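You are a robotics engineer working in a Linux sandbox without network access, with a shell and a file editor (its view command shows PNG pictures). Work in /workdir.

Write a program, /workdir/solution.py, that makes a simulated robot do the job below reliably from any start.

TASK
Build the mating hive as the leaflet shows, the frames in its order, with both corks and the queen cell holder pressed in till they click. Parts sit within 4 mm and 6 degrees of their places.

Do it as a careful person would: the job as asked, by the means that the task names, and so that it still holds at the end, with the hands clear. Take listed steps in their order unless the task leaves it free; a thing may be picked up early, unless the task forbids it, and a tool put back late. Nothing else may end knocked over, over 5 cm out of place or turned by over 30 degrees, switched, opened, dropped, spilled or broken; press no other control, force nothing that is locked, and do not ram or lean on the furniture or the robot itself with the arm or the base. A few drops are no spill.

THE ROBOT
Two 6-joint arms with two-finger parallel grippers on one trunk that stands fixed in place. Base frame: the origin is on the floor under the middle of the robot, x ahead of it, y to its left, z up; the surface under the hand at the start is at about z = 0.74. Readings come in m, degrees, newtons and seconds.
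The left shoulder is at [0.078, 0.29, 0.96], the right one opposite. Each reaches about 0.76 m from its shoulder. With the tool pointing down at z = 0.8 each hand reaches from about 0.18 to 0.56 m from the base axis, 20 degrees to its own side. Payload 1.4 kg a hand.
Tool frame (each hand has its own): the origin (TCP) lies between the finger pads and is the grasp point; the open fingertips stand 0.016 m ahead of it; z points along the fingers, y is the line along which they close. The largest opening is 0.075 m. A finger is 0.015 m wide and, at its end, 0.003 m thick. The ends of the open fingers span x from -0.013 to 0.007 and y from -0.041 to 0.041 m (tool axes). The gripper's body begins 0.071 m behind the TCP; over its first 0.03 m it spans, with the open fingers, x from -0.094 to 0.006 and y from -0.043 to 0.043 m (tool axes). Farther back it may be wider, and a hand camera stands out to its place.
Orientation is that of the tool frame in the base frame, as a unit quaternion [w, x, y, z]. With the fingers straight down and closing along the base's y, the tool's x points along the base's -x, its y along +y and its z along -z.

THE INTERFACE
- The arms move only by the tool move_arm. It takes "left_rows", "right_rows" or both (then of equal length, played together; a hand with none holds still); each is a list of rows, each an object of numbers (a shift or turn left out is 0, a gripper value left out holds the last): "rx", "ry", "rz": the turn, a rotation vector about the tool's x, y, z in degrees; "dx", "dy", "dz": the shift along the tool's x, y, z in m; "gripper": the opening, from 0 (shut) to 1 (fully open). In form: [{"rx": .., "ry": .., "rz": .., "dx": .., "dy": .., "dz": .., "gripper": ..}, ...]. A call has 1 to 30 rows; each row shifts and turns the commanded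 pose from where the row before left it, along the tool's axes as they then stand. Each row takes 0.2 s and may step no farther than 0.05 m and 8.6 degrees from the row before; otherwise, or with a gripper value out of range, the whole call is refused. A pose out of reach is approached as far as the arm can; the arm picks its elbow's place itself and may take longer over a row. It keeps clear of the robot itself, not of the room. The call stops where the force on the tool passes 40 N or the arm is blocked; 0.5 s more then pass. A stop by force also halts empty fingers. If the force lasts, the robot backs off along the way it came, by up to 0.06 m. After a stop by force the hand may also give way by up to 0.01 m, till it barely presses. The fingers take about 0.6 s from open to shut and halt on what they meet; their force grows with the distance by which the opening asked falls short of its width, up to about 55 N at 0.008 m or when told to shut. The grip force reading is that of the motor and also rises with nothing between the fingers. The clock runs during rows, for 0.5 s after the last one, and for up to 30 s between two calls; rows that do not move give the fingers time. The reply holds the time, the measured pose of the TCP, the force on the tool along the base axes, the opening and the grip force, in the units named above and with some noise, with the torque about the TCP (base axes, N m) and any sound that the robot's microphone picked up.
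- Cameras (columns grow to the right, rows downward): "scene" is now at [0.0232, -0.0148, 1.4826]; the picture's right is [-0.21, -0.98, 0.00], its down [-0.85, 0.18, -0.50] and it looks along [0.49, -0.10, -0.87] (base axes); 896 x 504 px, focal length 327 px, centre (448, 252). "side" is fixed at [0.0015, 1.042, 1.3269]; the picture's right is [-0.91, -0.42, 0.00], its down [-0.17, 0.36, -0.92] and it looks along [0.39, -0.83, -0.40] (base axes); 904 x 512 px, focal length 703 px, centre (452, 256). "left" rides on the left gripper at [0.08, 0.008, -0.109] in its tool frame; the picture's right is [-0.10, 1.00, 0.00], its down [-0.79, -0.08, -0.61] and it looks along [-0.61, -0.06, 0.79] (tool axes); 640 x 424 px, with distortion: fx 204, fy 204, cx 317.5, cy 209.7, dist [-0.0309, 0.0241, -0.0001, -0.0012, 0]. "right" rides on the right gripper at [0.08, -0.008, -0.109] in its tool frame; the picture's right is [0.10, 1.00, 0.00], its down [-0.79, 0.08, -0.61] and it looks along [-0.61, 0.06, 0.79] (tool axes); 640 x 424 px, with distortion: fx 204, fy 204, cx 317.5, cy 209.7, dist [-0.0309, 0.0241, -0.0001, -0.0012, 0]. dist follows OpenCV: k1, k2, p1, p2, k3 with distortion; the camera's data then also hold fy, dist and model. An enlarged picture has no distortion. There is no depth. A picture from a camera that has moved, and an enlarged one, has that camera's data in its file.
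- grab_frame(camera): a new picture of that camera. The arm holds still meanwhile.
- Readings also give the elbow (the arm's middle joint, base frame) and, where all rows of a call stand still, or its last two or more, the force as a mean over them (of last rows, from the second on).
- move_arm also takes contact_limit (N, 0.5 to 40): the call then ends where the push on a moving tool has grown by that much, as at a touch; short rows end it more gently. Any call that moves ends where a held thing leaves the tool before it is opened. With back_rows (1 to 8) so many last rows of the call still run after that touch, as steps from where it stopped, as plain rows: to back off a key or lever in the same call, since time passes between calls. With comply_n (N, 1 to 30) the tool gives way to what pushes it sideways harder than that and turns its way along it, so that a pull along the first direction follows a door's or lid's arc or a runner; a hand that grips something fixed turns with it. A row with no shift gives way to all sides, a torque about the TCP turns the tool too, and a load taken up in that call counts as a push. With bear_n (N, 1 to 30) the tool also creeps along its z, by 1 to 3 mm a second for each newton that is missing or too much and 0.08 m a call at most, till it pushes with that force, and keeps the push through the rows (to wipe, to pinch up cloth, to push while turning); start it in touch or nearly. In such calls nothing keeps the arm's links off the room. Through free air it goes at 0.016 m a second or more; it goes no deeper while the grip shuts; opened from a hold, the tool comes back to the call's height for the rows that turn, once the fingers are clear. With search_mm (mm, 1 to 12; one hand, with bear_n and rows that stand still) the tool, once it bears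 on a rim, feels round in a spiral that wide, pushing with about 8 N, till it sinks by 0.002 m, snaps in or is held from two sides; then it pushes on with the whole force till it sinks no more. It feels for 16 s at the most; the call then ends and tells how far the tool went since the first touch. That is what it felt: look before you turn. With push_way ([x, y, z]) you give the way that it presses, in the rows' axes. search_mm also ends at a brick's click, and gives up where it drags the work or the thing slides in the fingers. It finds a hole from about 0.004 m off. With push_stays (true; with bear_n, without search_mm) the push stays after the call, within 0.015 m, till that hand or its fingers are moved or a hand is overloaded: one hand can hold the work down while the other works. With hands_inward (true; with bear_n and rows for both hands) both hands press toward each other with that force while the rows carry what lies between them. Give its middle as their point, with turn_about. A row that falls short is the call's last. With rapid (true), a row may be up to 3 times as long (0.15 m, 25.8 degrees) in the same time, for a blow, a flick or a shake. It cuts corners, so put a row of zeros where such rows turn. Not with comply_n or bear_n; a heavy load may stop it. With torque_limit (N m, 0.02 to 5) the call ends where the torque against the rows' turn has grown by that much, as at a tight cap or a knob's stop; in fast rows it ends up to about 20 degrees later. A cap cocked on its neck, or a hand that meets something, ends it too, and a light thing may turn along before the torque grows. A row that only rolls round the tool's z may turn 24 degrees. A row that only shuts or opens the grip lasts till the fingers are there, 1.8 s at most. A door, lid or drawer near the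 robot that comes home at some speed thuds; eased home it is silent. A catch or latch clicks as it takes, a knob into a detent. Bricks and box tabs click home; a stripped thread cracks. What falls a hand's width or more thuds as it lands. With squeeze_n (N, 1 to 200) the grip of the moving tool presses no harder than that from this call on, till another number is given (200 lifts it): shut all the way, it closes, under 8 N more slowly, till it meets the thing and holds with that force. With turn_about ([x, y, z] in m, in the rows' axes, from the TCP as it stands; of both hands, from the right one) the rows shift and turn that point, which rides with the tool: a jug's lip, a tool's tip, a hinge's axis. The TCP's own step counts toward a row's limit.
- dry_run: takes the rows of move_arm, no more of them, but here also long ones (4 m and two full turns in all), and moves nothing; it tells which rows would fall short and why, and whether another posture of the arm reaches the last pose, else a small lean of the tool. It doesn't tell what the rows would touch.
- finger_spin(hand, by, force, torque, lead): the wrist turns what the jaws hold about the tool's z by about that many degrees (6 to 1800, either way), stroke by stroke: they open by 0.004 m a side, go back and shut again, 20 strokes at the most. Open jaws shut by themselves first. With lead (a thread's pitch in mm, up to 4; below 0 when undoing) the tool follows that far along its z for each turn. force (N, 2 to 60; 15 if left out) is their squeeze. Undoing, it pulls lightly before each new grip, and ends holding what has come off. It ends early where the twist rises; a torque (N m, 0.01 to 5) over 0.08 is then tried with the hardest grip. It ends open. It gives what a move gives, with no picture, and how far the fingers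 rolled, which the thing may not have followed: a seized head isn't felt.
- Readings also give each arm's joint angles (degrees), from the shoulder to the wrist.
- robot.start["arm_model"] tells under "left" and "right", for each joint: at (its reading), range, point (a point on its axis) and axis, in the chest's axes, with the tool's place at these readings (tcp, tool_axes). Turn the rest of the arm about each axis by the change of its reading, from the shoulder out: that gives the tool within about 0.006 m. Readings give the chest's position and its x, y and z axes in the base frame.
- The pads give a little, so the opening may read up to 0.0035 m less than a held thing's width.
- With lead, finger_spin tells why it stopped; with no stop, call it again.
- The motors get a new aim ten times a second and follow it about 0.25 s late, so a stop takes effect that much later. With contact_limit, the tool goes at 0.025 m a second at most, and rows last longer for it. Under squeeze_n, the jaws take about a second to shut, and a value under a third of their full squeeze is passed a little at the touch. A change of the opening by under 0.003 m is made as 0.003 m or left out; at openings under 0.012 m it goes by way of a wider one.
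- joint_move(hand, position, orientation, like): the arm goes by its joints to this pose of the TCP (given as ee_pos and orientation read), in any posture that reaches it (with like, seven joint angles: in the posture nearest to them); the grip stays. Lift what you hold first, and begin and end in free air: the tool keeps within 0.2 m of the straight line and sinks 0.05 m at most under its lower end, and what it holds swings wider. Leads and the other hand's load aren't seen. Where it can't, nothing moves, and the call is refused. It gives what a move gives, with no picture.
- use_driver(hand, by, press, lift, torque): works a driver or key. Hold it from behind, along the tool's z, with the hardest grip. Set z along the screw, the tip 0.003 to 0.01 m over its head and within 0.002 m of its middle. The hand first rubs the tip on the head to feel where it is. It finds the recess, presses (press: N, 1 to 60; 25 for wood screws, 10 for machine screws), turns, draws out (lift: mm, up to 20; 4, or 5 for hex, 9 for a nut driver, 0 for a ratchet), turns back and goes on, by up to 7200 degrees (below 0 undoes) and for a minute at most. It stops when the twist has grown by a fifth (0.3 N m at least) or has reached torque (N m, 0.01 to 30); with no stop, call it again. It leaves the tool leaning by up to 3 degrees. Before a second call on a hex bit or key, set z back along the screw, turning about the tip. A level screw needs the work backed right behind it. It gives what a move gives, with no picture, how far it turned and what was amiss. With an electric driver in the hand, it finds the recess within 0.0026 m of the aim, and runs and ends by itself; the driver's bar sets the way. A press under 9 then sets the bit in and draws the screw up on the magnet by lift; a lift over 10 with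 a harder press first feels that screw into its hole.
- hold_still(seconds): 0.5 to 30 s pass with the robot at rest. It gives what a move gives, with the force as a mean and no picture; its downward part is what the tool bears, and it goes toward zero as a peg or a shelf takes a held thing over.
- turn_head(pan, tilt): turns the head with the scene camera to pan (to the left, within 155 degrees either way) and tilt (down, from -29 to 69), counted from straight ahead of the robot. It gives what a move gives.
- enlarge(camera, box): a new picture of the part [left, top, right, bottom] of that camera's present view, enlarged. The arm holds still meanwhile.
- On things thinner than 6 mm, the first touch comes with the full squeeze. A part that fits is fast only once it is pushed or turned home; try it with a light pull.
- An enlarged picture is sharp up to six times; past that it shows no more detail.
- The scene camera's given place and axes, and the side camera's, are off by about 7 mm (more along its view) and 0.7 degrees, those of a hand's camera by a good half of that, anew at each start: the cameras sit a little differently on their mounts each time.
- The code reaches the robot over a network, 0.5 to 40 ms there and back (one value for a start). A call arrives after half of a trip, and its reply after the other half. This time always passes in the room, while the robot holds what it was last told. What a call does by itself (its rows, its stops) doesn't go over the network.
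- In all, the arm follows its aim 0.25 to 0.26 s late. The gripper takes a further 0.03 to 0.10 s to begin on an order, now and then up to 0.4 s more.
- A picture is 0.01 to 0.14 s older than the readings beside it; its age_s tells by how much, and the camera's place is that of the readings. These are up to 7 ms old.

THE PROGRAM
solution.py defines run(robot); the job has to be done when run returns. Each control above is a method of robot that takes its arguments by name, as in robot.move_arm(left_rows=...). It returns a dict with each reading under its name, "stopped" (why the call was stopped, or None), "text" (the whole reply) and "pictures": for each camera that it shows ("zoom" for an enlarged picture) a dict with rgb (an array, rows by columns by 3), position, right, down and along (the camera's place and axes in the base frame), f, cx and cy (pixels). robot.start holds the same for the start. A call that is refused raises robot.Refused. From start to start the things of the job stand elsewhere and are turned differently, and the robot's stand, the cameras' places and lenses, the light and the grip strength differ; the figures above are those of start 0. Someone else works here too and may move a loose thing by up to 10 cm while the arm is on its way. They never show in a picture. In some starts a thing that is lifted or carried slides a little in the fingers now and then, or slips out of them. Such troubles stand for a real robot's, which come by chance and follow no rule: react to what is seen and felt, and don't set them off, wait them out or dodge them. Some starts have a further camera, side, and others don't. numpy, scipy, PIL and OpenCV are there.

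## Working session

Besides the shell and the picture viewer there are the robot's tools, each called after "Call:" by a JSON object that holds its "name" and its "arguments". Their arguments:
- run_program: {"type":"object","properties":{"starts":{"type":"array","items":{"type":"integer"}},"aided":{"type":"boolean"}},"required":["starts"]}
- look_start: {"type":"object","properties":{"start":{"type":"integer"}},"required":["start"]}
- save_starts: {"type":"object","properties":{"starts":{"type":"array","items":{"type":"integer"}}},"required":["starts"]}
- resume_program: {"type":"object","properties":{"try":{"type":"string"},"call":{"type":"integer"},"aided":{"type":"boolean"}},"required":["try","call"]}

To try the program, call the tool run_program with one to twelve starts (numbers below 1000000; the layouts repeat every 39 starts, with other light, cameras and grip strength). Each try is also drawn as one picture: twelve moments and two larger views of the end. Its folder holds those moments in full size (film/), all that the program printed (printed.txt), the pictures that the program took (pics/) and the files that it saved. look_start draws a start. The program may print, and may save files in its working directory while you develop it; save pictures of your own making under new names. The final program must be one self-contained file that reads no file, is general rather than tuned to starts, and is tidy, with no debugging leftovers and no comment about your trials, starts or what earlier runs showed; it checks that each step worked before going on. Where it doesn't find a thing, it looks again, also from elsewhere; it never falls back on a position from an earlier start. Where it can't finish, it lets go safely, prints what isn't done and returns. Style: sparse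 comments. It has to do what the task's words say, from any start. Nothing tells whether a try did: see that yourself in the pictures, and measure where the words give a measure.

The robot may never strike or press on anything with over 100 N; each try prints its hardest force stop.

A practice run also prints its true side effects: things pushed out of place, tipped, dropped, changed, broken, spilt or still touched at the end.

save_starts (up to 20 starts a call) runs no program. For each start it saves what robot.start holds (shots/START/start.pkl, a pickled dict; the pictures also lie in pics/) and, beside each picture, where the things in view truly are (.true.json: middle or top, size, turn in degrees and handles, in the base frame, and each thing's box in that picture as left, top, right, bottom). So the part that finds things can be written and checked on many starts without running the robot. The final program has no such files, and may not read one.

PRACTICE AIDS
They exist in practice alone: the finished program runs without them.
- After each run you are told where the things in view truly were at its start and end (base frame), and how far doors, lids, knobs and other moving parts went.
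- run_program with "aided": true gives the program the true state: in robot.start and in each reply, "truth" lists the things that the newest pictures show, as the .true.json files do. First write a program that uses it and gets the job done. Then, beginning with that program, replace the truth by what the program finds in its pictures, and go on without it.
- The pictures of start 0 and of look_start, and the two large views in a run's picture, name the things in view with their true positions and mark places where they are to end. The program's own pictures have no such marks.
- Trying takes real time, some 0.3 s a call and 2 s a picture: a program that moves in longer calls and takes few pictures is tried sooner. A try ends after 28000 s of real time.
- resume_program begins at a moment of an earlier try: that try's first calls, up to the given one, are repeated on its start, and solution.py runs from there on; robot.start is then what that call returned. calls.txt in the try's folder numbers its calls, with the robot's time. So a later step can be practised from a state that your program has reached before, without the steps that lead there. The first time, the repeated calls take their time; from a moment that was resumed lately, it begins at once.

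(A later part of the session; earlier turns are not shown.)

```bash
cd /workdir && cat build.py; cat src/j_job.py | head -330
```

```text
"""build.py [final] | [last=N] [skip=a,b] [ck=path] [extra=file]"""
import sys,glob,zlib,base64
a=dict(x.split('=') if '=' in x else (x,1) for x in sys.argv[1:])
s=''.join(open(f).read() for f in sorted(glob.glob('src/[a-x]_*.py')))
if 'final' not in a:
    s+=open('z_debug.py').read()
    s+='\nLAST=%s\nSKIP=[%s]\n'%(a.get('last',99),a.get('skip',''))
    s+='CAP=%s\n'%a.get('cap',5400)
    import pickle
    s+='PER=%r\n'%{tuple(pickle.load(open('shots/%s/start.pkl'%k,'rb'))['left_ee_pos']):v for k,v in eval(a.get('per','{}')).items()}
    if 'ck' in a:
        import pickle
        st=pickle.load(open(a['ck'],'rb'))
        for h in st['lens']: st['lens'][h]['rgb']=st['lens'][h]['rgb']*0
        print('resume at call',st['n'])
        s+='import zlib,base64\nCKPT=zlib.decompress(base64.b85decode(%r))\n'%base64.b85encode(zlib.compress(pickle.dumps(st)))
    else: s+='CKPT=None\n'
    if 'extra' in a: s+=open(a['extra']).read()
compile(s,'solution.py','exec')
open('solution.py','w').write(s)


# ---------------------------------------------------------------- moving and looking

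class Hands:
    """The two arms in the world of things."""

    def __init__(self, robot):
        self.robot, self.world, self.tried = robot, World(), collections.Counter()
        self.attempt, self.head, self.homes, self.stale = None, None, {}, False
        self.arms = [Arm(robot, hand) for hand in HANDS]
        self.arms[0].other, self.arms[1].other = self.arms[::-1]

    def room(self, but=()):
        return self.world.room([arm.load for arm in self.arms] + list(but))

    def go(self, arm, q, shake=0.0):
        other = arm.other
        nodes = route(arm, self.room(), arm.q, q, arm.width, arm.carried(), balls(other, other.q, other.width, other.carried()))
        arm.follow(nodes[1:], shake)

    def reach(self, arm, T, shake=0.0):
        q, spare = arm.solve(T)
        if spare[0] < -4:
            raise Snag('out of reach of the %s arm' % arm.hand)
        self.go(arm, q[0], shake)

    def park(self, arm):
        if arm.load is None and np.abs(arm.q - PARKED).max() > 5:
            self.go(arm, PARKED)

    def overview(self, pan=-8, tilt=57):
        for arm in self.arms:
            self.park(arm)
        self.robot.turn_head(pan=pan, tilt=tilt)
        view = mosaic([self.robot.enlarge(camera='scene', box=[left, top, left + 304, top + 171])['pictures']['zoom']
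                       for top in (84, 249) for left in (0, 296, 592)])
        view.T, self.head = view.told @ self.world.level, view.told
        return view

    def review(self):
        self.world.review(self.overview())
        self.stale = False

    def oversee(self, arm):
        """Sets the hive right against a load that hides it from the hand, by a look from the head."""
        world, hive, part = self.world, self.world['hive'], arm.load
        view = enlarged(self.robot, 'scene', self.head, np.vstack([hive.corners, part.corners]))
        view.T = view.told @ world.level
        for k in (1, 3):
            load, *kin = seen = [Thing(t.name, t.shape, t.T) for t in [part] + world.family(hive)]
            unknowns = [Unknown(kin, hive.centre, leeway((3, 3, 0), (0, 0, 1))),
                        Unknown([load], load.centre, leeway((4 * k, 4 * k, 0.7), (0.15, 0.15, 1.2 * k)))]
            shares = fit([view], seen, gripper(arm.T, arm.width), unknowns, 700, tries=3)
            if shares.pop(load)[0] > 0.55 and merit_of(shares) > 0.45:
                return world.move(hive, upright(part.T @ inv(load.T) @ kin[0].T, hive.T[2, 3]))

    def vantage(self, arm, part, T):
        """A pose well clear of everything, from which the hand sees a part that it is to grip at T."""
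        back, up = np.array(list(itertools.product((45, 60, 80, 105), (0, 20, 45, 75, 110)))).T
        Ts = np.array([shifted(T @ at(0, 0, -b), Z * u * MM) for b, u in zip(back, up)])
        q, spare = arm.solve(Ts)
        room, other = self.room(), arm.other
        near = apart(*balls(arm, q, arm.width), *balls(other, other.q, other.width, other.carried()))
        cost = (np.hypot(back, up) + 100 * ~self.room([part]).shows(eyes_of(Ts), T[:3, 3]) + 80 * ~room.clear(arm, q, arm.width, 3)
                + 200 * ~room.clear(arm, q, arm.width, 2) + 80 * (near < 0.02) + 20 * (7 - spare).clip(0) + 1000 * (spare < 1))
        return Ts[cost.argmin()] if cost.min() < 500 else T @ at(0, 0, -STAND_OFF)

    @staticmethod
    def focus(arm, part, T):
        corners = np.vstack([part.corners, carry(T, part.shape.corners)])
        tips = carry(arm.T, np.array([(0, 40, 16), (0, -40, 16), (20, 0, 50)]) * MM)
        return np.vstack([corners[(corners - arm.T[:3, 3]) @ arm.T[:3, 0] > -0.04], tips])

    def look(self, arm, pts, target=None, ways=None):
        """Looks at some points and corrects the arms, the load and the things. Returns how well each thing fits."""
        view, world, other = arm.picture(pts), self.world, arm.other
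        own, others = arm.body(), other.body()
        fixed = [t for t in world.known([arm.load, other.load]) if t.name != 'leaflet']
        near = [t for t in fixed if np.linalg.norm(t.centre - pts.mean(0)) < t.shape.radius + 0.5 * np.linalg.norm(np.ptp(pts, axis=0)) + 0.2]
        scene = Scene(view, near + own + others + [world['leaflet'], Thing('', PLATFORM, world.platform.T @ at(4, 0, 1))])
        before = [(t, t.T) for t in fixed + own + others]
        eye, surprise = scene.seek(near, [view] + own, arm.T[:3, 3], arm.ways(arm.q), 200)
        unknowns = [eye] + [Unknown(world.family(b), b.centre, slack(b) / 2) for b in near if b.base is None and b is not target]
        if target is not None and target is other.load:
            unknowns.append(scene.seek([target], others, other.T[:3, 3], np.hstack([other.ways(other.q), leeway(3, 1)]))[0])
        elif target is not None:
            for u in unknowns:
                u.leave(target)
            ways = slack(target) if ways is None else ways
            kin = [t for t in world.family(target) if t not in own] if target.base is None else [target]
            scene.seek(kin, kin, target.centre, ways)
            unknowns.append(Unknown(kin, target.centre, ways / 2))
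        shares = scene.match(near + [target] * (target is not None and target not in near), unknowns, wide=False)

        # A big correction that rests on one thing alone rather tells that this thing has been moved.
        support = [sum(share * n for t, (share, n) in shares.items() if (t.base or t) is base) for base in near]
        if gap(arm.T, own[2].T)[0] > 0.013 and surprise ** 2 * eye.x @ eye.x > 25 and max(support) > 0.8 * sum(support):
            shares, surprise, self.stale = {t: (0, n) for t, (_, n) in shares.items()}, 1.4, True
        if merit_of(shares) < 0.25 and shares.get(target, [0])[0] < 0.4:
            view.T, eye.doubt = arm.T @ arm.eye, eye.ways @ eye.ways.T
            for thing, T in before:
                thing.T = T
        arm.doubt = arm.doubt * surprise ** 2
        if arm.load is not None and arm.load.sure:
            shares.update(self.find_load(arm, scene, own[2].T))
        if target is not None and target is other.load:
            other.learn(other.q, others[2].T, unknowns[-1].doubt)
        arm.learn(arm.q, own[2].T, eye.doubt)
        arm.update()
        other.update()
        return shares

    @staticmethod
    def find_load(arm, scene, tool):
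        """Finds how the load sits in the fingers, and searches more widely if it seems to have slid or swung."""
        part = arm.load
        G = squared(part.name, arm.G, arm.hold)

        def fitted(slip):
            part.T = tool @ slip @ inv(G)
            ways = leeway((1.5, 0.4, 1.5), (0.7, 3, 0.7), tool) if part.name in PRESSED else leeway((3, 0.4, 3), (0.7, 4, 0.7), tool)
            ways = np.hstack([ways, leeway(0, (0, 0, 3 * (part.name in ROUND)), part.T)])
            shares = scene.match([part], [scene.seek([part], [part], tool[:3, 3], ways, 700)[0]], 700, False)
            return merit_of(shares), part.T, shares

        best = fitted(np.eye(4))
        if part.name not in PRESSED and (best[0] < 0.45 or gap(inv(best[1]) @ tool, G)[0] > 2.5 * MM):
            slips = [at(x * s, 0, z * s) for x, z in ((5, 0), (0, 5)) for s in BOTH]
            swung = best[0] < 0.45 and (part.name in WEIGHT or arm.source[0] and arm.source[0].name == 'hive')
            slips += [at(0, 0, 8) @ turn(Y, a * s) @ at(0, 0, -8) for a in (15, 30, 45, 60) for s in BOTH if swung]
            rival = max(map(fitted, slips), key=lambda r: r[0])
            best = rival if rival[0] > max(best[0] + 0.02, 0.5) else best
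        part.T, arm.G = best[1], inv(best[1]) @ tool
        return best[2]

    def calibrate(self, arm):
        self.park(arm.other)
        x, side = self.world['hive'].T[0, 3], SIDE[arm.hand]
        down = turn(Y, 180)
        arm.grip(0.075)
        for k, T in enumerate((pose((0.5 * x + 0.09, 0.2 * side, 1.0), down),
                               pose((x - 0.12, -0.08 + 0.2 * side, 0.98), turn(Z, -45 * side) @ turn(Y, -15) @ down),
                               pose((x - 0.1, -0.08 + 0.16 * side, 0.97), turn(Z, 10 * side) @ turn(Y, -25) @ down))):
            self.reach(arm, T)
            if k == 0:
                arm.find_fingers()
            self.look(arm, carry(arm.T, [(0.08, 0.3, 0.2), (0.08, -0.3, 0.2), (0, 0, 0.016)]))


# ---------------------------------------------------------------- taking and setting

# The crown board goes down between the posts one corner after the other: height over the posts, roll, pitch and offsets.
CORNER_BY_CORNER = ((4, 0, 0, 0, 0), (10, 4.9, 2, 3, 3), (2.75, 4.9, 2, 3, 3), (2.75, 4.9, 2, 3, -3), (-0.75, 0, 2, 3, -2.5),
                    (-0.75, 0, 2, -3.5, 3), (-3.75, 4.9, 1.45, -3, 2.5), (-3.75, 4.9, 1.45, -3, -3), (-8.5, 0, 0.8, -2, -2), (-12, 0, 0, 0, 0))

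# The other way round in which a part looks much the same from afar.
TWINS = {'cork': at(0, 0, 20.8) @ turn(X, 180), 'vent wall': turn(Z, 180), 'entrance wall': turn(Z, 180)}


class Handler(Hands):
    def see_part(self, arm, part, least, first=False):
        """Corrects a part's pose by sight. Boards are seen edge-on from close by, so only the first look tells how they are turned."""
        ways = slack(part)
        if not first and part.name in BOARDS:
            ways = ways[:, ~ways[3:].any(0)]
        share, n = self.look(arm, self.focus(arm, part, part.T), part, ways)[part]
        if first and share < 0.9 and part is not arm.other.load:
            slide(arm.view, part, self.world.known([part]) + arm.body(), ways)
        if first and part.name in TWINS and part.base is None and part is not arm.other.load:
            twin = Thing(part.name, part.shape, part.T @ TWINS[part.name])
            hiders = self.world.known([part]) + arm.body()
            other, m = fit([arm.view], [twin], hiders, [Unknown([twin], twin.centre, ways)], tries=2)[twin]
            if (other - 0.5) * m > (share - 0.5) * n + 10 * part.T[2, 2] and abs(part.T[2, 2]) > 0.95:
                part.T, share, n = twin.T, other, m
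        if share < least and n >= 20 or not part.sure and share < 0.55:
            part.sure = part is arm.other.load
            raise Snag('the %s is not where it was' % part.name)
        part.sure = True

    def sight(self, arm, part, hold):
        """Brings the open hand near a part and looks. Tells whether the part lies as it was thought to."""
        before, arm.opening, self.attempt = part.T, hold.opening, (arm, part.name, hold.G)
        arm.grip(hold.opening)
        self.reach(arm, self.vantage(arm, part, part.T @ hold.A))
        plain = part.name in ('roof', 'crown board') and len(arm.mishaps[part.name]) < 2
        self.see_part(arm, part, 0.65 if plain else 0.45, True)
        shift, angle = gap(before @ hold.G, part.T @ hold.G)
        return shift < 6 * MM and angle < 6

    def close_on(self, arm, part, hold, squeeze=200):
        """Brings the open fingers round a part by sight and shuts them. Returns the tool's pose in the part's frame."""
        def wanted(back=0):
            return part.T @ hold.A @ at(0, 0, -back)

        self.reach(arm, wanted(STAND_OFF), 0.5)
        self.see_part(arm, part, 0.3)
        room = min((hold.opening - hold.width) / 2, 7 * MM)
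        if abs((inv(wanted()) @ arm.T)[1, 3]) > 0.4 * room or room < 4 * MM:
            arm.glide(wanted(0.8 * STAND_OFF), shake=0.5)
            if gap(arm.T, wanted(0.8 * STAND_OFF))[0] > 10 * MM and arm.force[2] > 20:
                raise Snag('the hand is held up on its way to the %s' % part.name)
            self.see_part(arm, part, 0.3)
        for _ in range(3):
            arm.glide(wanted())
            self.see_part(arm, part, 0.2)
            if gap(arm.T, wanted())[0] < 2.5 * MM or arm.force[2] > 20:
                break
        if gap(arm.T, wanted())[0] > (4 if part.name in PRESSED else 6) * MM:
            raise Snag('the fingers do not get round the %s' % part.name)
        G = inv(part.T) @ arm.T
        arm.grip(*np.arange(hold.opening - 8 * MM, hold.width + 6 * MM, -8 * MM), hold.width + 2 * MM, hold.width - 3 * MM, 0, 0, squeeze=squeeze)
        return G

    def take(self, arm, part, hold):
        G = hold.G @ inv(hold.A) @ self.close_on(arm, part, hold)
        if not -5 * MM < arm.width - hold.width < 4 * MM:
            raise Snag('the fingers missed the %s' % part.name)
        arm.load, arm.G, arm.hold, arm.clicked, arm.bias = part, squared(part.name, G, hold), hold, False, 0.0

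    def see_load(self, arm, T=None, target=None, ways=None):
        """Checks by sight that the load is still held as planned. Tells whether the thing that it is to go to is in its place."""
        part = arm.load
        shares = self.look(arm, self.focus(arm, part, part.T if T is None else T), target, ways)
        share, n = shares[part]
        if share < 0.25 and n >= 30 and arm.width < arm.hold.width - 2 * MM:
            arm.lost = True
            raise Snag('the %s is not in the hand' % part.name)
        shift, angle = gap(arm.G, arm.hold.G)
        if shift > 7 * MM or angle > 8 and part.name not in ROUND:
            arm.hold = Holds(squared(part.name, arm.G, arm.hold), arm.hold.width, arm.hold.opening, 0)
            raise Snag('the %s has slid in the fingers' % part.name)
        kin = {t: shares[t] for t in self.world.family(target) if t in shares} if target else {}
        return sum(n for _, n in kin.values()) < 40 or merit_of(kin) > 0.3

    def pick(self, arm, part, hold):
        way = way_out(part)
        self.take(arm, part, hold)
        arm.source, part.base = (part.base, part.T), None
        arm.glide(shifted(arm.T, way[-1]))
        self.see_load(arm)

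    def let_go(self, arm):
        hold = arm.hold
        arm.glide(arm.T)
        arm.load, arm.opening = None, hold.opening
        arm.grip(hold.width + 2 * MM, hold.opening)
        arm.back_off()

    def hand_over(self, arm, plan):
        part, taker = arm.load, plan.taker
        self.reach(arm, plan.S @ arm.G)
        self.see_load(arm)
        self.sight(taker, part, plan.take)
        self.take(taker, part, plan.take)
        taker.source = arm.source
        self.let_go(arm)
        self.park(arm)
        self.see_load(taker)

    def lower(self, arm, S):
        part = arm.load
        arm.glide(shifted(S, 0.006 * Z) @ arm.G)
        arm.glide(shifted(S, -0.004 * Z) @ arm.G, 0.002)
        self.let_go(arm)
        part.T, part.sure = S, False

    def set_down(self, arm, S):
        part = arm.load
        self.reach(arm, shifted(S, 0.03 * Z) @ arm.G)
        self.see_load(arm, S)
        self.lower(arm, S)
        part.sure = self.look(arm, self.focus(arm, part, S), part)[part][0] > 0.55

    def insert(self, arm, parent, local, seat):
        """Brings the load over its place, feels it into its guides and lowers it to local, from where it settles on its seat."""
        part = arm.load
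        name, gate = part.name, GATE.get(part.name, DEPTH[part.name])
        lean, sink = 1.2 * ('slide' in name), 11 if name == 'roof' else 8 if name in PRESSED else 6

        def place(height=0.0, x=0.0, y=0.0):
            return parent.T @ local @ at(x + arm.bias, y, height)

        def see():
            if not self.see_load(arm, place(), parent):
                raise Snag('the hive is not where it was')
            if name == 'roof' and np.abs(part.off(place())).max() < 70:
                self.oversee(arm)

        def above():
            heights = part.off(place())[:, 2]
            return heights.mean() - 0.4 if name in PRESSED else heights.max()

        def follow(path):
            arm.play(list(arm.solve(np.array(path) @ arm.G)[0]))

        def wiggle(heights, size, lean):
            twist = np.degrees((size - 2) * MM / max(part.shape.radius, 0.06))
            path = [place(h, size * np.sin(k * 0.41), lean + size * np.sin(k * np.pi / 3)) @ turn(Z, twist * np.sin(k * 0.7))
                    for k, h in enumerate(heights)]
            follow(path + [place(heights[-1], 0, lean)])

        def tilt_in(s):
            stops = [place(gate + h, s * x, s * y) @ turn(X, s * roll) @ turn(Y, -s * pitch) for h, roll, pitch, x, y in CORNER_BY_CORNER]
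            follow([blend(a, b, k / 4) for a, b in zip(stops, stops[1:]) for k in (1, 2, 3, 4)])

        # The feeder is thick and goes down next to the posts, so it keeps away from them at first.
        clear = 4 * np.sign(inv(local)[1, 3]) if name == 'feeder' else 0
        hovers = [place(DEPTH[name] + h, 0, clear - 8 * lean) @ arm.G for h in (25, 17, 10)] + [shifted(place(), way_in(name)[-1]) @ arm.G]
        spare = arm.solve(hovers)[1].clip(max=7)
        if spare.max() < 2:
            raise Snag('the place of the %s is out of reach' % name)
        hover = hovers[spare.argmax()]
        for T in [shifted(hover, (-0.13, 0, 0.01))] * (name == 'roof') + [hover]:
            self.reach(arm, T, 0.4)
            see()
        arm.source = self.world['hive'], place()
        if gate < DEPTH[name]:
            arm.glide(place(DEPTH[name] + 6, 0, clear) @ arm.G)
        if clear:
            arm.glide(place(gate + 16, 0, clear) @ arm.G)
        for attempt in range(6 if name in BOARDS else 4):
            for _ in range(3):
                arm.glide(place(gate + 4, 0, -2 * lean) @ arm.G, shake=0.5)
                see()
                if above() > gate + 16:
                    raise Snag('the %s is caught on its way in' % name)
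                if np.abs(part.off(place(gate + 4, 0, -2 * lean))[:, :2]).max() < 2:
                    break
            if name == 'crown board' and attempt % 2 == 0:
```

```bash
cd /workdir && python3 build.py final && wc solution.py && python3 - <<'E'
import ast,re,collections
s=open('solution.py').read()
t=ast.parse(s)
words=collections.Counter(re.findall(r'[A-Za-z_][A-Za-z_0-9]*',s))
for n in ast.walk(t):
    if isinstance(n,(ast.FunctionDef,ast.ClassDef)) and words[n.name]<2 and not n.name.startswith('__'): print('unused def',n.name)
    if isinstance(n,(ast.Import,ast.ImportFrom)):
        for a in n.names:
            if words[(a.asname or a.name).split('.')[0]]<2: print('unused import',a.name)
    if isinstance(n,ast.Name) and isinstance(n.ctx,ast.Store) and words[n.id]<2: print('unused name',n.id,n.lineno)
    if isinstance(n,ast.Attribute) and isinstance(n.ctx,ast.Store) and words[n.attr]<2: print('unused attr',n.attr,n.lineno)
print(max(len(l) for l in s.splitlines()))
E
grep -n -E "print\(|open\(|pickle|truth|import |TODO|debug|trial|start [0-9]" solution.py; grep -n "#" solution.py | cut -c1-170
```

```text
  2890  19669 148898 solution.py
158
2:import collections
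3:import contextlib
4:import functools
5:import itertools
7:import cv2
8:import numpy as np
9:from scipy import ndimage
10:from scipy.optimize import linear_sum_assignment
11:from scipy.spatial import ConvexHull
12:from scipy.spatial.transform import Rotation
2885:            print('Stopped: %s. Not in place: %s.' % (snag, ', '.join(name for name, _ in left) or 'a thing that had to make room'))
21:# ---------------------------------------------------------------- poses
85:# ---------------------------------------------------------------- arms
209:# ---------------------------------------------------------------- shapes (millimetres)
211:# Brightness, red and yellow of each paint against the table top: facing up, and facing sideways.
456:# ---------------------------------------------------------------- pictures
780:# ---------------------------------------------------------------- finding things
961:            # A patch of sun on the table has the colour of cork.
970:# ---------------------------------------------------------------- the job and the things on the table
976:# The leaflet's steps: each part and its place in the hive, whose x points to the landing board.
983:# How far above its place a part is clear of what guides it (mm), and the turns that leave it the same.
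1111:        # Where a part hangs down, the table has ended.
1299:# ---------------------------------------------------------------- the gripper and the room that it moves in
1451:        # The robot keeps clear of its platform by its own readings, wherever the hand truly is.
1465:# ---------------------------------------------------------------- grips and plans
1486:# Where a part can be pinched: the point, the line of closing, the width, the room left beside each finger and a cost.
1498:# Where a thing can be pinched only to drag it.
1844:        # Plane vectors are complex numbers here. The thing slides and turns under a tip that doesn't slip.
1889:# ---------------------------------------------------------------- moving an arm
2111:# ---------------------------------------------------------------- moving and looking
2204:        # A big correction that rests on one thing alone rather tells that this thing has been moved.
2259:# ---------------------------------------------------------------- taking and setting
2261:# The crown board goes down between the posts one corner after the other: height over the posts, roll, pitch and offsets.
2265:# The other way round in which a part looks much the same from afar.
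2415:        # The feeder is thick and goes down next to the posts, so it keeps away from them at first.
2446:            # A board that has landed on one end is too far out on that side.
2453:        # A roof that is set on one eave first draws that eave up to the posts, so that the other one clears them.
2503:# ---------------------------------------------------------------- getting at things
2720:# ---------------------------------------------------------------- the work
```

```bash
cd /workdir && cat src/k_build.py
```

```text
# ---------------------------------------------------------------- getting at things

def beside(thing, part):
    return np.linalg.norm(carry(thing.T, outline(thing.name)) - part.centre, axis=1).min() < 0.1


def overlies(T, part, bounds):
    """Whether some of a part is within a half length and a half width of a pose, and above some height (mm)."""
    x, y, z = carry(inv(T) @ part.T, outline(part.name)).T / MM
    return np.any((np.abs(x) < bounds[0]) & (np.abs(y) < bounds[1]) & (z > bounds[2]))


class Fetcher(Handler):
    def planner(self, part, place, step=None):
        room = self.world.room([part], step) if step else self.room([part])
        return Planner(self.arms, room, part.name, landings(part.name, place), way_in(part.name), self.world.top())

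    def outlook(self, spots, weight):
        """The arm and pose from which the hand's camera sees the most of some weighted spots, and those that it sees."""
        room, options = self.room(), []
        for arm in self.arms:
            aims = spots[RNG.choice(len(spots), 600, p=weight / weight.sum())]
            Ts = np.array([tool_pose(aim, RNG.normal(0, 0.35, 3) - Z, RNG.normal(0, 1, 3)) @ at(-50, 0, -RNG.uniform(90, 230)) for aim in aims])
            q, spare = arm.solve(Ts)
            Ts, q = Ts[spare > 8], q[spare > 8]
            for T in Ts[room.clear(arm, q, arm.width, 3)][:80]:
                eye = eyes_of(T[None])[0]
                x, y, z = ((spots - eye) @ T[:3, :3]).T
                seen = (-0.5 * z < x) & (x < 0.2 * z) & (np.abs(y) < 0.6 * z) & (z < 0.42) & (eye[2] - spots[:, 2] > 0.7 * z)
                seen[seen] = room.shows(eye, spots[seen])
                options.append((weight @ seen, arm, T, seen))
        if not any(o[0] for o in options):
            raise Snag('no place to look from')
        return max(options, key=lambda o: o[0])[1:]

    def scan(self, names):
        """Looks from close by for parts that are missing or doubtful. A doubtful find counts once a second look agrees with it."""
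        world, hints = self.world, []
        spots, weight = world.nooks(np.array(self.robot.start['pictures']['scene']['position']))
        for _ in range(12):
            for thing in world.known():
                if thing.name in names and not thing.sure and thing.base is None and not any(np.linalg.norm(thing.centre - p) < 0.02 for p in hints):
                    weight += 50 * np.exp(-np.sum((spots - thing.centre)[:, :2] ** 2, 1) / 0.03 ** 2)
                    world.things.remove(thing)
                    hints.append(thing.centre)
            if not set(names) & set(world.missing()):
                return
            arm, T, seen = self.outlook(spots, weight)
            self.park(arm.other)
            self.reach(arm, T)
            self.look(arm, np.vstack([spots[seen], spots[seen] + 0.03 * Z, arm.T[:3, 3]]))
            world.search(arm.view, arm.body(), fallen=True, least=0.65)
            weight[seen] *= 0.02

    def fetch(self, part, plan):
        """Takes a part in whatever way it can be had, so lightly that it can't shoot out, and sets it down where there is room."""
        def square():
            return any(abs(arm.width / MM + 0.8 - spot[2]) < 1.5 for spot in SPOTS[part.name])

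        arm = plan.chain
        G = self.close_on(arm, part, plan.hold, 10)
        width = arm.width
        if not square():
            arm.glide(shifted(arm.T, 0.007 * Z), shake=0.3)
        if arm.width < 1.5 * MM or not square() and width - arm.width > MM:
            raise Snag('the fingers have no sound hold of the %s' % part.name)
        arm.load, arm.G, arm.hold = part, G, Holds(G, arm.width, max(plan.hold.opening, arm.width + 0.01), 0)
        arm.source, arm.clicked, part.sure = (None, part.T), False, False
        arm.glide(shifted(arm.T, 0.03 * Z))
        self.reach(arm, shifted(plan.S, 0.03 * Z) @ G)
        self.look(arm, carry(arm.T, [(0.06, 0.12, 0.06), (0.06, -0.12, 0.06), (0, 0, 0)]))
        self.lower(arm, shifted(plan.S, 0.002 * Z))
        self.scan([part.name])

    def shove(self, thing, hardship, gain, site=None):
        """Drags or pushes a thing over the table, if that makes it less hard to deal with."""
        plan = Slider(self.arms, self.world, thing).best(hardship, gain, -0.03 * X if site is None else (site - thing.T)[:3, 3])
        if not np.isfinite(plan.cost):
            return False
        arm, hold, first = plan.chain, plan.hold, thing.T
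        self.park(arm.other)
        if not self.sight(arm, thing, hold):
            return True
        if plan.kind == 'drag':
            self.close_on(arm, thing, hold)
            end = shifted(plan.end, 3 * MM * Z)
            arm.glide(shifted(arm.T, 3 * MM * Z))
            arm.glide(end, 0.005)
            arm.glide(shifted(end, ((end - arm.T)[:3, 3] * (0.8, 0.8, 0)).clip(-0.01, 0.01)), 0.004)
            arm.glide(shifted(arm.T, -2 * MM * Z))
            arm.grip(hold.width + 2 * MM, hold.opening)
        else:
            back = -0.01 * unit((plan.end - first @ hold.A)[:3, 3])
            self.reach(arm, shifted(thing.T @ hold.A, back + 0.02 * Z))
            self.see_part(arm, thing, 0.3)
            arm.glide(shifted(thing.T @ hold.A, back))
            arm.glide(thing.T @ inv(first) @ plan.end, 0.004)
            arm.glide(shifted(arm.T, back + 0.01 * Z))
        self.world.move(thing, plan.S)
        arm.back_off()
        self.review()
        return True

    def cramped(self, part):
        return sum(map(len, self.planner(part, part.T).picks(part.T, [0.03 * Z], rough_grips(part.name)).values())) < 30

    def set_aside(self, part, step):
        """Brings a loose part to a spot where it is easy to take, also at a later step. Tells whether there was a way."""
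        place = self.world.place(dict(STEPS)[part.name])
        planner = self.planner(part, place)
        every = grips(part.name) if part.name not in SMALL else rough_grips(part.name, True) if self.cramped(part) else rough_grips(part.name)
        picks = planner.picks(part.T, [0.03 * Z], every)
        plan = planner.aside(picks, part.T, self.planner(part, place, step))
        if not np.isfinite(plan.cost):
            return False
        self.park(plan.chain.other)
        if self.sight(plan.chain, part, plan.hold):
            if part.name in SMALL:
                self.fetch(part, plan)
            else:
                self.pick(plan.chain, part, plan.hold)
                self.set_down(plan.chain, plan.S)
        return True

    def blockers(self, part):
        """The loose parts without which a part would be much easier to take."""
        def least(*but):
            picks = Planner(self.arms, self.room([part, *but]), part.name, [], [], None).picks(part.T, [0.03 * Z])
            return min([h.cost[0] for h in picks.values() if len(h)] + [6])

        now = least()
        return [t for t in self.world.known([part, self.world['roof']])
                if now > 3 and t.name in DEPTH and t.base is None and beside(t, part) and least(t) < now - 2.5]

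    def free(self, part, place, step=None):
        """Does something to make a part easier to take. Tells whether there was anything to do."""
        if any(self.set_aside(other, step and other.name) for other in self.blockers(part)):
            return True
        if part.name in SMALL and self.set_aside(part, step):
            return True
        planner = self.planner(part, place)
        hardship = functools.partial(planner.hardship, holds=planner.ends() if part.name == 'roof' else None)
        return part.base is None and (self.shove(part, hardship, 1) or step is None and self.make_room(part, place))

    def shift(self, thing, hardship, gain, site=None):
        """Moves a thing so that it is less hard to deal with, but no farther from where it stood than is allowed, or than a site."""
        def bounded(S):
            return hardship(S) + [1000 * (shift > limit or angle > 20) for shift, angle in (gap(T, thing.stood) for T in S)]

        limit = 0.046 if site is None else max(0.046, gap(site, thing.stood)[0] + 0.005)
        return self.shove(thing, bounded, gain, site)

    def shift_to(self, thing, site):
        ends = 0.14 * np.outer(BOTH, Y if thing.name == 'rack' else X)
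        return self.shift(thing, lambda S: np.linalg.norm(placed(S, ends) - carry(site, ends), axis=(1, 2)) / MM, 12, site)

    def make_room(self, part, place):
        """Moves a thing that stands too close to a part: a little, or else for a while."""
        world, options = self.world, []
        for thing, far in itertools.product(world.known([part]), (0.041, 0.07, 0.095)):
            if thing.name in (HANDLES if far < 0.05 else FITTINGS) and beside(thing, part):
                now = thing.T
                sites = np.array([shifted(thing.stood @ turn(Z, yaw), far * turn(Z, way)[:3, 0]) for way in range(0, 360, 30) for yaw in (-16, -8, 0, 8, 16)])
                risk = Slider(self.arms, world, thing).risk(sites) + [gap(site, now)[1] / 10 for site in sites]
                for k in np.flatnonzero(risk < risk.min() + 9 + 100 * (far - 0.04)):
                    world.move(thing, sites[k])
                    ease = sum(np.exp(-h.cost / 3).sum() for h in self.planner(part, place).picks(part.T, [], rough_grips(part.name)).values())
                    options += [(risk[k] / 3 + 50 * far - np.log(ease), thing, sites[k])] if ease else []
                world.move(thing, now)
        self.homes = self.homes or {t: t.stood for t in world.known() if t.name in FITTINGS}
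        return any(self.shift_to(thing, site) for _, thing, site in sorted(options, key=lambda o: o[0])[:4])

    def put_back(self):
        """Drags the things that had to make room back to where they stood."""
        for thing in 3 * [t for t in self.world.known() if t.name in FITTINGS]:
            thing.stood = self.homes.get(thing, thing.stood)
            shift, angle = gap(thing.T, thing.stood)
            if shift > 0.044 or angle > 24:
                self.shift_to(thing, thing.stood)

    def easy(self, part, place):
        if overlies(self.world['hive'].T, part, (152, 68, 20)):
            return False
        planner = self.planner(part, place, part.name)
        picks = planner.picks(part.T, way_out(part))
        return sum(np.sum(h.cost < 4) for h in picks.values()) > 3 and np.isfinite(planner.plan(picks).cost)

    def sort_out(self, up_to=1.0):
        """Moves the small parts that won't be easy to take when their turn comes. Returns those that stay hard."""
        stuck = []
        for name, local in {name: local for name, local in STEPS if name in SMALL}.items():
            place = self.world.place(local)
            for _ in range(4):
                hard = [t for t in self.world.known() if t.name == name and t.centre[0] < up_to and not self.easy(t, place)]
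                self.tried['sort', name] += bool(hard)
                if self.tried['sort', name] > 7 or not any(self.free(part, place, name) for part in hard):
                    stuck += hard
                    break
        return stuck

    def prepare(self):
        """Sees to it that the parts and their places can be got at, before the walls stand in the way."""
        world, x = self.world, self.world['hive'].stood[0, 3]
        self.scan(list(DEPTH))
        behind = [t for t in world.known() if t.name in SMALL and t.centre[0] > x + 0.09 and beside(world['hive'], t)]
        if x > 0.552 or any(map(self.cramped, behind)) or any(t.centre[0] > x for t in self.sort_out()):
            world.site = shifted(world['hive'].stood, -0.042 * X)
            for part in [t for t in world.known() if t.name in BOARDS and t.base is None and overlies(world.site, t, (165, 82, -9))]:
                self.set_aside(part, part.name)
            self.sort_out(x)
            for _ in range(4):
                if not self.shift_to(world['hive'], world.site):
                    break
            world.site = None
            self.sort_out()


# ---------------------------------------------------------------- the work

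class Builder(Fetcher):
    def begin(self):
        world = self.world
        for arm in self.arms:
            arm.glide(shifted(arm.T, Z * max(0, 1.0 - arm.T[2, 3])))
        for pan, tilt in ((-8, 57), (-16, 53), (2, 53)):
            view = self.overview(pan, tilt)
            world.survey(view)
            if all(world[name] for name in ('hive', 'stand', 'rack', 'roof', 'crown board')):
                break
        if not world['hive']:
            raise Snag('the hive is not to be seen')
        world.search(view)
        for arm in self.arms:
            self.calibrate(arm)

    def advance(self, part, parent, local):
        """Brings a part to its place, or some way towards it."""
        planner, seen = self.planner(part, parent.T @ local), parent.T
        arm = next((a for a in self.arms if a.load is part), None)
        there = part.base is self.world['hive'] and np.linalg.norm((part.T - parent.T @ local)[:2, 3]) < 4 * MM
        if there and part.name in PRESSED and part.T[2, 2] > 0.98:
            return self.press(part, parent.T @ local)
        plan = planner.plan(planner.picks(part.T, way_out(part)) if arm is None else {arm: arm.held()}, self.tried['detour', part])
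        if arm is None and part.name not in SMALL and plan.cost > 14:
            plan = cheapest([plan, planner.plan(planner.picks(part.T, way_out(part), rough_grips(part.name)))])
        if arm is None and part.name == 'roof' and part.base is None and 14 < plan.cost < np.inf and self.tried[part] < 2:
            self.tried[part] += 1
            if self.free(part, parent.T @ local):
                return
        if not np.isfinite(plan.cost):
            if arm is not None:
                return self.put_aside(arm)
            if any(planner.ends().values()):
                done = self.free(part, parent.T @ local)
            else:
                done = self.shift(self.world['hive'], lambda S: planner.hardship(S @ inv(self.world['hive'].T) @ parent.T @ local), 1)
            if not done:
                raise Snag('no way to get at the %s' % part.name)
            return
        if arm is None:
            arm = plan.chain
            self.park(arm.other)
            if not self.sight(arm, part, plan.hold):
                return
            part.home = there and any(astray(part, T) < 2.5 for T in alike(part.name, parent.T @ local))
            if part.home:
                return
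            self.pick(arm, part, plan.hold)
        while plan.kind == 'hand over':
            self.hand_over(arm, plan)
            arm, plan = plan.taker, plan.then
        if plan.kind == 'place':
            end = inv(seen) @ plan.S
            self.insert(arm, parent, end, min(alike(part.name, local), key=lambda T: gap(T, end)[1]))
        else:
            self.tried['detour', part] += 1
            self.set_down(arm, plan.S)

    def put_aside(self, arm):
        part = arm.load
        planner = self.planner(part, part.T)
        poses = [group[0].T for group in rests(part.name, True)]
        for T in poses + [part.T] if part.sure else [part.T] + poses:
            plan = planner.aside({arm: arm.held()}, T, planner)
            if np.isfinite(plan.cost):
                self.reach(arm, shifted(plan.S, 0.03 * Z) @ arm.G)
                return self.lower(arm, plan.S)
        raise Snag('no room to put the %s down' % part.name)

    def withdraw(self, arm):
        """Draws a hand, with what it holds, out from between the things."""
        part = arm.load
        if part is not None and (arm.lost or arm.width < arm.hold.width - 5 * MM):
            arm.load, part.sure, (part.base, part.T) = None, False, arm.source
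        elif part is not None and part.name in PRESSED and arm.clicked:
            (part.base, part.T), part.home = arm.source, True
            return self.let_go(arm)
        if arm.load is None and np.abs(arm.q - PARKED).max() > 5:
            arm.grip(max(arm.width, arm.opening))
            arm.back_off()
        elif arm.load is not None:
            lifts = [shifted(arm.T, Z * h * MM) for h in range(0, 140, 10)]
            q, spare = arm.solve(lifts)
            done = self.room().clear(arm, q, arm.width, 1, arm.carried()) | (np.r_[spare[1:], -9] < 0)
            if done.argmax():
                arm.glide(lifts[done.argmax()], 0.005)

    def recover(self):
        """Clears the hands away and takes stock."""
        for arm in sorted(self.arms, key=lambda a: a.load is not None):
            self.withdraw(arm)
            self.park(arm)
        holder = next((a for a in self.arms if a.load), None)
        if holder and holder.load.name in SMALL:
            self.tried['held', holder.load] += 1
            holder.load.sure &= self.tried['held', holder.load] % 4 > 0
        if holder and not holder.load.sure:
            self.put_aside(holder)
        elif holder:
            if self.see_load(holder, None, self.world['hive']) and not self.stale:
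                return
            self.go(holder, PARKED)
        self.review()

    def persist(self, action, *args):
        reason = None
        for _ in range(8):
            try:
                if reason:
                    self.recover()
                return action(*args)
            except (Snag, self.robot.Refused) as snag:
                reason = snag
                if self.attempt:
                    arm, name, G = self.attempt
                    arm.mishaps[name].append(G)
                self.attempt = None
        raise Snag(reason)

    def step(self, name, local):
        world, hive = self.world, self.world['hive']
        world.due = name, local
        parent, spot = world[PARENT.get(name, 'hive')], carry(hive.T @ local, 0 * Z)
        if parent is not hive:
            local = inv(dict(STEPS)[parent.name]) @ local
            if parent.name == 'crown board' and parent.T[:3, 0] @ hive.T[:3, 0] < 0:
                local = turn(Z, 180) @ local
        for _ in range(12):
            if self.stale:
                self.recover()
            if not any(a.load for a in self.arms) and not any(t.name == name and not t.home and (t.sure or t.base) for t in world.known()):
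                self.scan([name])
            parts = [a.load for a in self.arms if a.load] or [t for t in world.known() if t.name == name and not t.home]
            if not parts:
                raise Snag('the %s is not to be seen' % name)
            part = min(parts, key=lambda t: np.linalg.norm(t.centre - spot) + (t.base is not hive and not t.sure) + (name in BOARDS and t.T[2, 2] < 0.9))
            self.advance(part, parent, local)
            if part.home:
                return
        raise Snag('the %s does not come within reach' % name)

    def finish(self):
        """Lets go of what is still held and takes the hands away."""
        for arm in sorted(self.arms, key=lambda a: a.load is not None):
            with contextlib.suppress(Snag, self.robot.Refused):
                if arm.load is not None:
                    self.withdraw(arm)
                if arm.load is not None:
                    self.put_aside(arm)
                self.park(arm)

    def build(self):
        left = list(STEPS)
        try:
            self.begin()
            with contextlib.suppress(Snag):
                self.persist(self.prepare)
            while left:
                self.persist(self.step, *left[0])
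                left.pop(0)
            self.persist(self.put_back)
        except (Snag, self.robot.Refused) as snag:
            print('Stopped: %s. Not in place: %s.' % (snag, ', '.join(name for name, _ in left) or 'a thing that had to make room'))
        self.finish()


def run(robot):
    Builder(robot).build()
```

```bash
cd /workdir && for r in runs/02[45]_start*; do echo $r calls $(wc -l < $r/calls.txt) snags $(grep -c SNAG $r/log.txt) pics $(grep -c enlarge $r/calls.txt) $(tail -1 $r/calls.txt | cut -c1-30) $(head -c 80 $r/printed.txt | head -1); done; cat z_debug.py | head -60
```

```text
runs/024_start115 calls 1010 snags 4 pics 329 1010 2794.5 s move_arm FAILED TimeoutError()
runs/024_start142 calls 765 snags 0 pics 254 765 1828.4 s move_arm
runs/024_start39 calls 918 snags 1 pics 301 918 2202.1 s move_arm
runs/024_start43 calls 857 snags 8 pics 291 857 2103.2 s move_arm
runs/024_start44 calls 826 snags 1 pics 285 826 1919.6 s move_arm
runs/024_start45 calls 1071 snags 4 pics 365 1071 2633.8 s move_arm
runs/024_start46 calls 847 snags 0 pics 280 847 2043.8 s move_arm
runs/024_start47 calls 840 snags 1 pics 275 840 2009.0 s move_arm
runs/024_start51 calls 855 snags 0 pics 280 855 2122.6 s move_arm
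runs/024_start56 calls 823 snags 0 pics 274 823 2014.3 s move_arm
runs/024_start89 calls 840 snags 1 pics 287 840 2010.6 s move_arm
runs/024_start96 calls 930 snags 2 pics 302 930 2313.6 s move_arm
runs/025_start48 calls 975 snags 4 pics 335 975 2328.2 s move_arm
runs/025_start49 calls 857 snags 1 pics 288 857 1975.1 s move_arm
runs/025_start52 calls 757 snags 0 pics 254 757 1769.7 s move_arm
runs/025_start53 calls 845 snags 1 pics 280 845 2048.7 s move_arm
runs/025_start54 calls 821 snags 1 pics 272 821 1971.3 s move_arm
runs/025_start60 calls 513 snags 9 pics 176 513 2404.2 s move_arm FAILED Snag(Snag('the entrance wall is not to be seen'))
runs/025_start61 calls 682 snags 0 pics 233 682 1530.3 s move_arm
runs/025_start62 calls 734 snags 1 pics 236 734 1746.1 s move_arm
runs/025_start65 calls 803 snags 10 pics 257 803 3257.8 s enlarge SKIPPED entrance slide
runs/025_start66 calls 848 snags 2 pics 283 848 1957.3 s move_arm
runs/025_start67 calls 1025 snags 9 pics 348 1025 3385.1 s enlarge SKIPPED entrance slide
runs/025_start68 calls 786 snags 1 pics 256 786 1838.9 s move_arm


# ======== dev only
import pickle, time, os, sys, traceback
from PIL import Image
np.set_printoptions(precision=1, suppress=True, linewidth=200)
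LOG = open('log.txt', 'w'); T00 = time.time()
class Spy:
    def __init__(s, robot): s.r = robot; s.n = 0; s.start = robot.start; s.Refused = robot.Refused; s.last = robot.start
    def __getattr__(s, k):
        def f(**kw):
            if time.time() - T00 > CAP: raise TimeoutError
            s.n += 1
            try: r = getattr(s.r, k)(**kw)
            except s.Refused as e: log('SNAG REFUSED', k, str(e)[:200]); raise
            if 'clock' in r and k not in ('enlarge', 'grab_frame'): s.last = r
            if r.get('truth'): s.truth = r['truth']
            if r.get('stopped'): log('STOPPED', r['stopped'])
            t = r.get('text', '')
            if 'bear_n' in kw: log('BEAR', {k: v for k, v in kw.items() if 'rows' not in k}, [ln[:400] for ln in t.split('\n') if not ln.startswith(('left_', 'right_', 'chest', 'head', 'clock'))])
            else:
                for ln in t.split('\n'):
                    if any(w in ln.lower() for w in ('sound', 'click', 'thud', 'heard', 'short', 'crack')): log('TEXT', ln[:200])
            return r
        return f
def log(*a): print('%4d' % SPY.n, *a, file=LOG, flush=True)
def draw(v, things, hiders=(), most=1500):
    im = v.rgb.copy()
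    e = Edges(v, things, hiders, 4, most)
    if len(e.uv):
        f, s = e.match(np.zeros(len(e.uv)), 2)
        for (u, w), ok in zip(np.round(e.uv).astype(int), (np.abs(f) < 1.6) & (s > 0.15)):
            im[w:w + 2, u:u + 2] = (0, 255, 255) if ok else (255, 0, 255)
    return im
def d6(A, B):
    D = inv(A) @ B
    return np.r_[D[:3, 3] * 1e3, np.degrees(rotvec(D))]
def w6(A, B): return np.r_[(B - A)[:3, 3] * 1e3, np.degrees(rotvec(B @ inv(A)))]
def wrap(cls, name, before=None, after=None):
    f = getattr(cls, name)
    def g(*a, **k):
        try: c = before(*a, **k) if before else None
        except Exception as e: log('DEBUGERR', name, repr(e)); c = None
        r = f(*a, **k)
        try:
            if after: after(c, r, *a, **k)
        except Exception as e: log('DEBUGERR', name, repr(e))
        return r
    setattr(cls, name, g)
def _pic(c, r, arm, *a, **k): arm.lastview = r
wrap(Arm, 'picture', after=_pic)
TN = {'feeder': 'frame feeder', 'dark frame': 'dark comb frame', 'wax frame': 'wax sheet frame', 'dummy': 'dummy board', 'roof': 'hive roof'}
def truth_line(b, ts):
    out = ''
    tr = SPY.truth['things'] if isinstance(SPY.truth, dict) else SPY.truth
    for t in ts:
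        if t is None: continue
        c = [(np.linalg.norm(np.array(e['centre']) - t.centre), e) for e in tr if 'centre' in e and TN.get(t.name, t.name) == e.get('name')]
        if c:
            d, e = min(c, key=lambda x: x[0]); out += ' T:%s%s' % (t.name[:4], ((t.centre - e['centre']) * 1e3).round())
```

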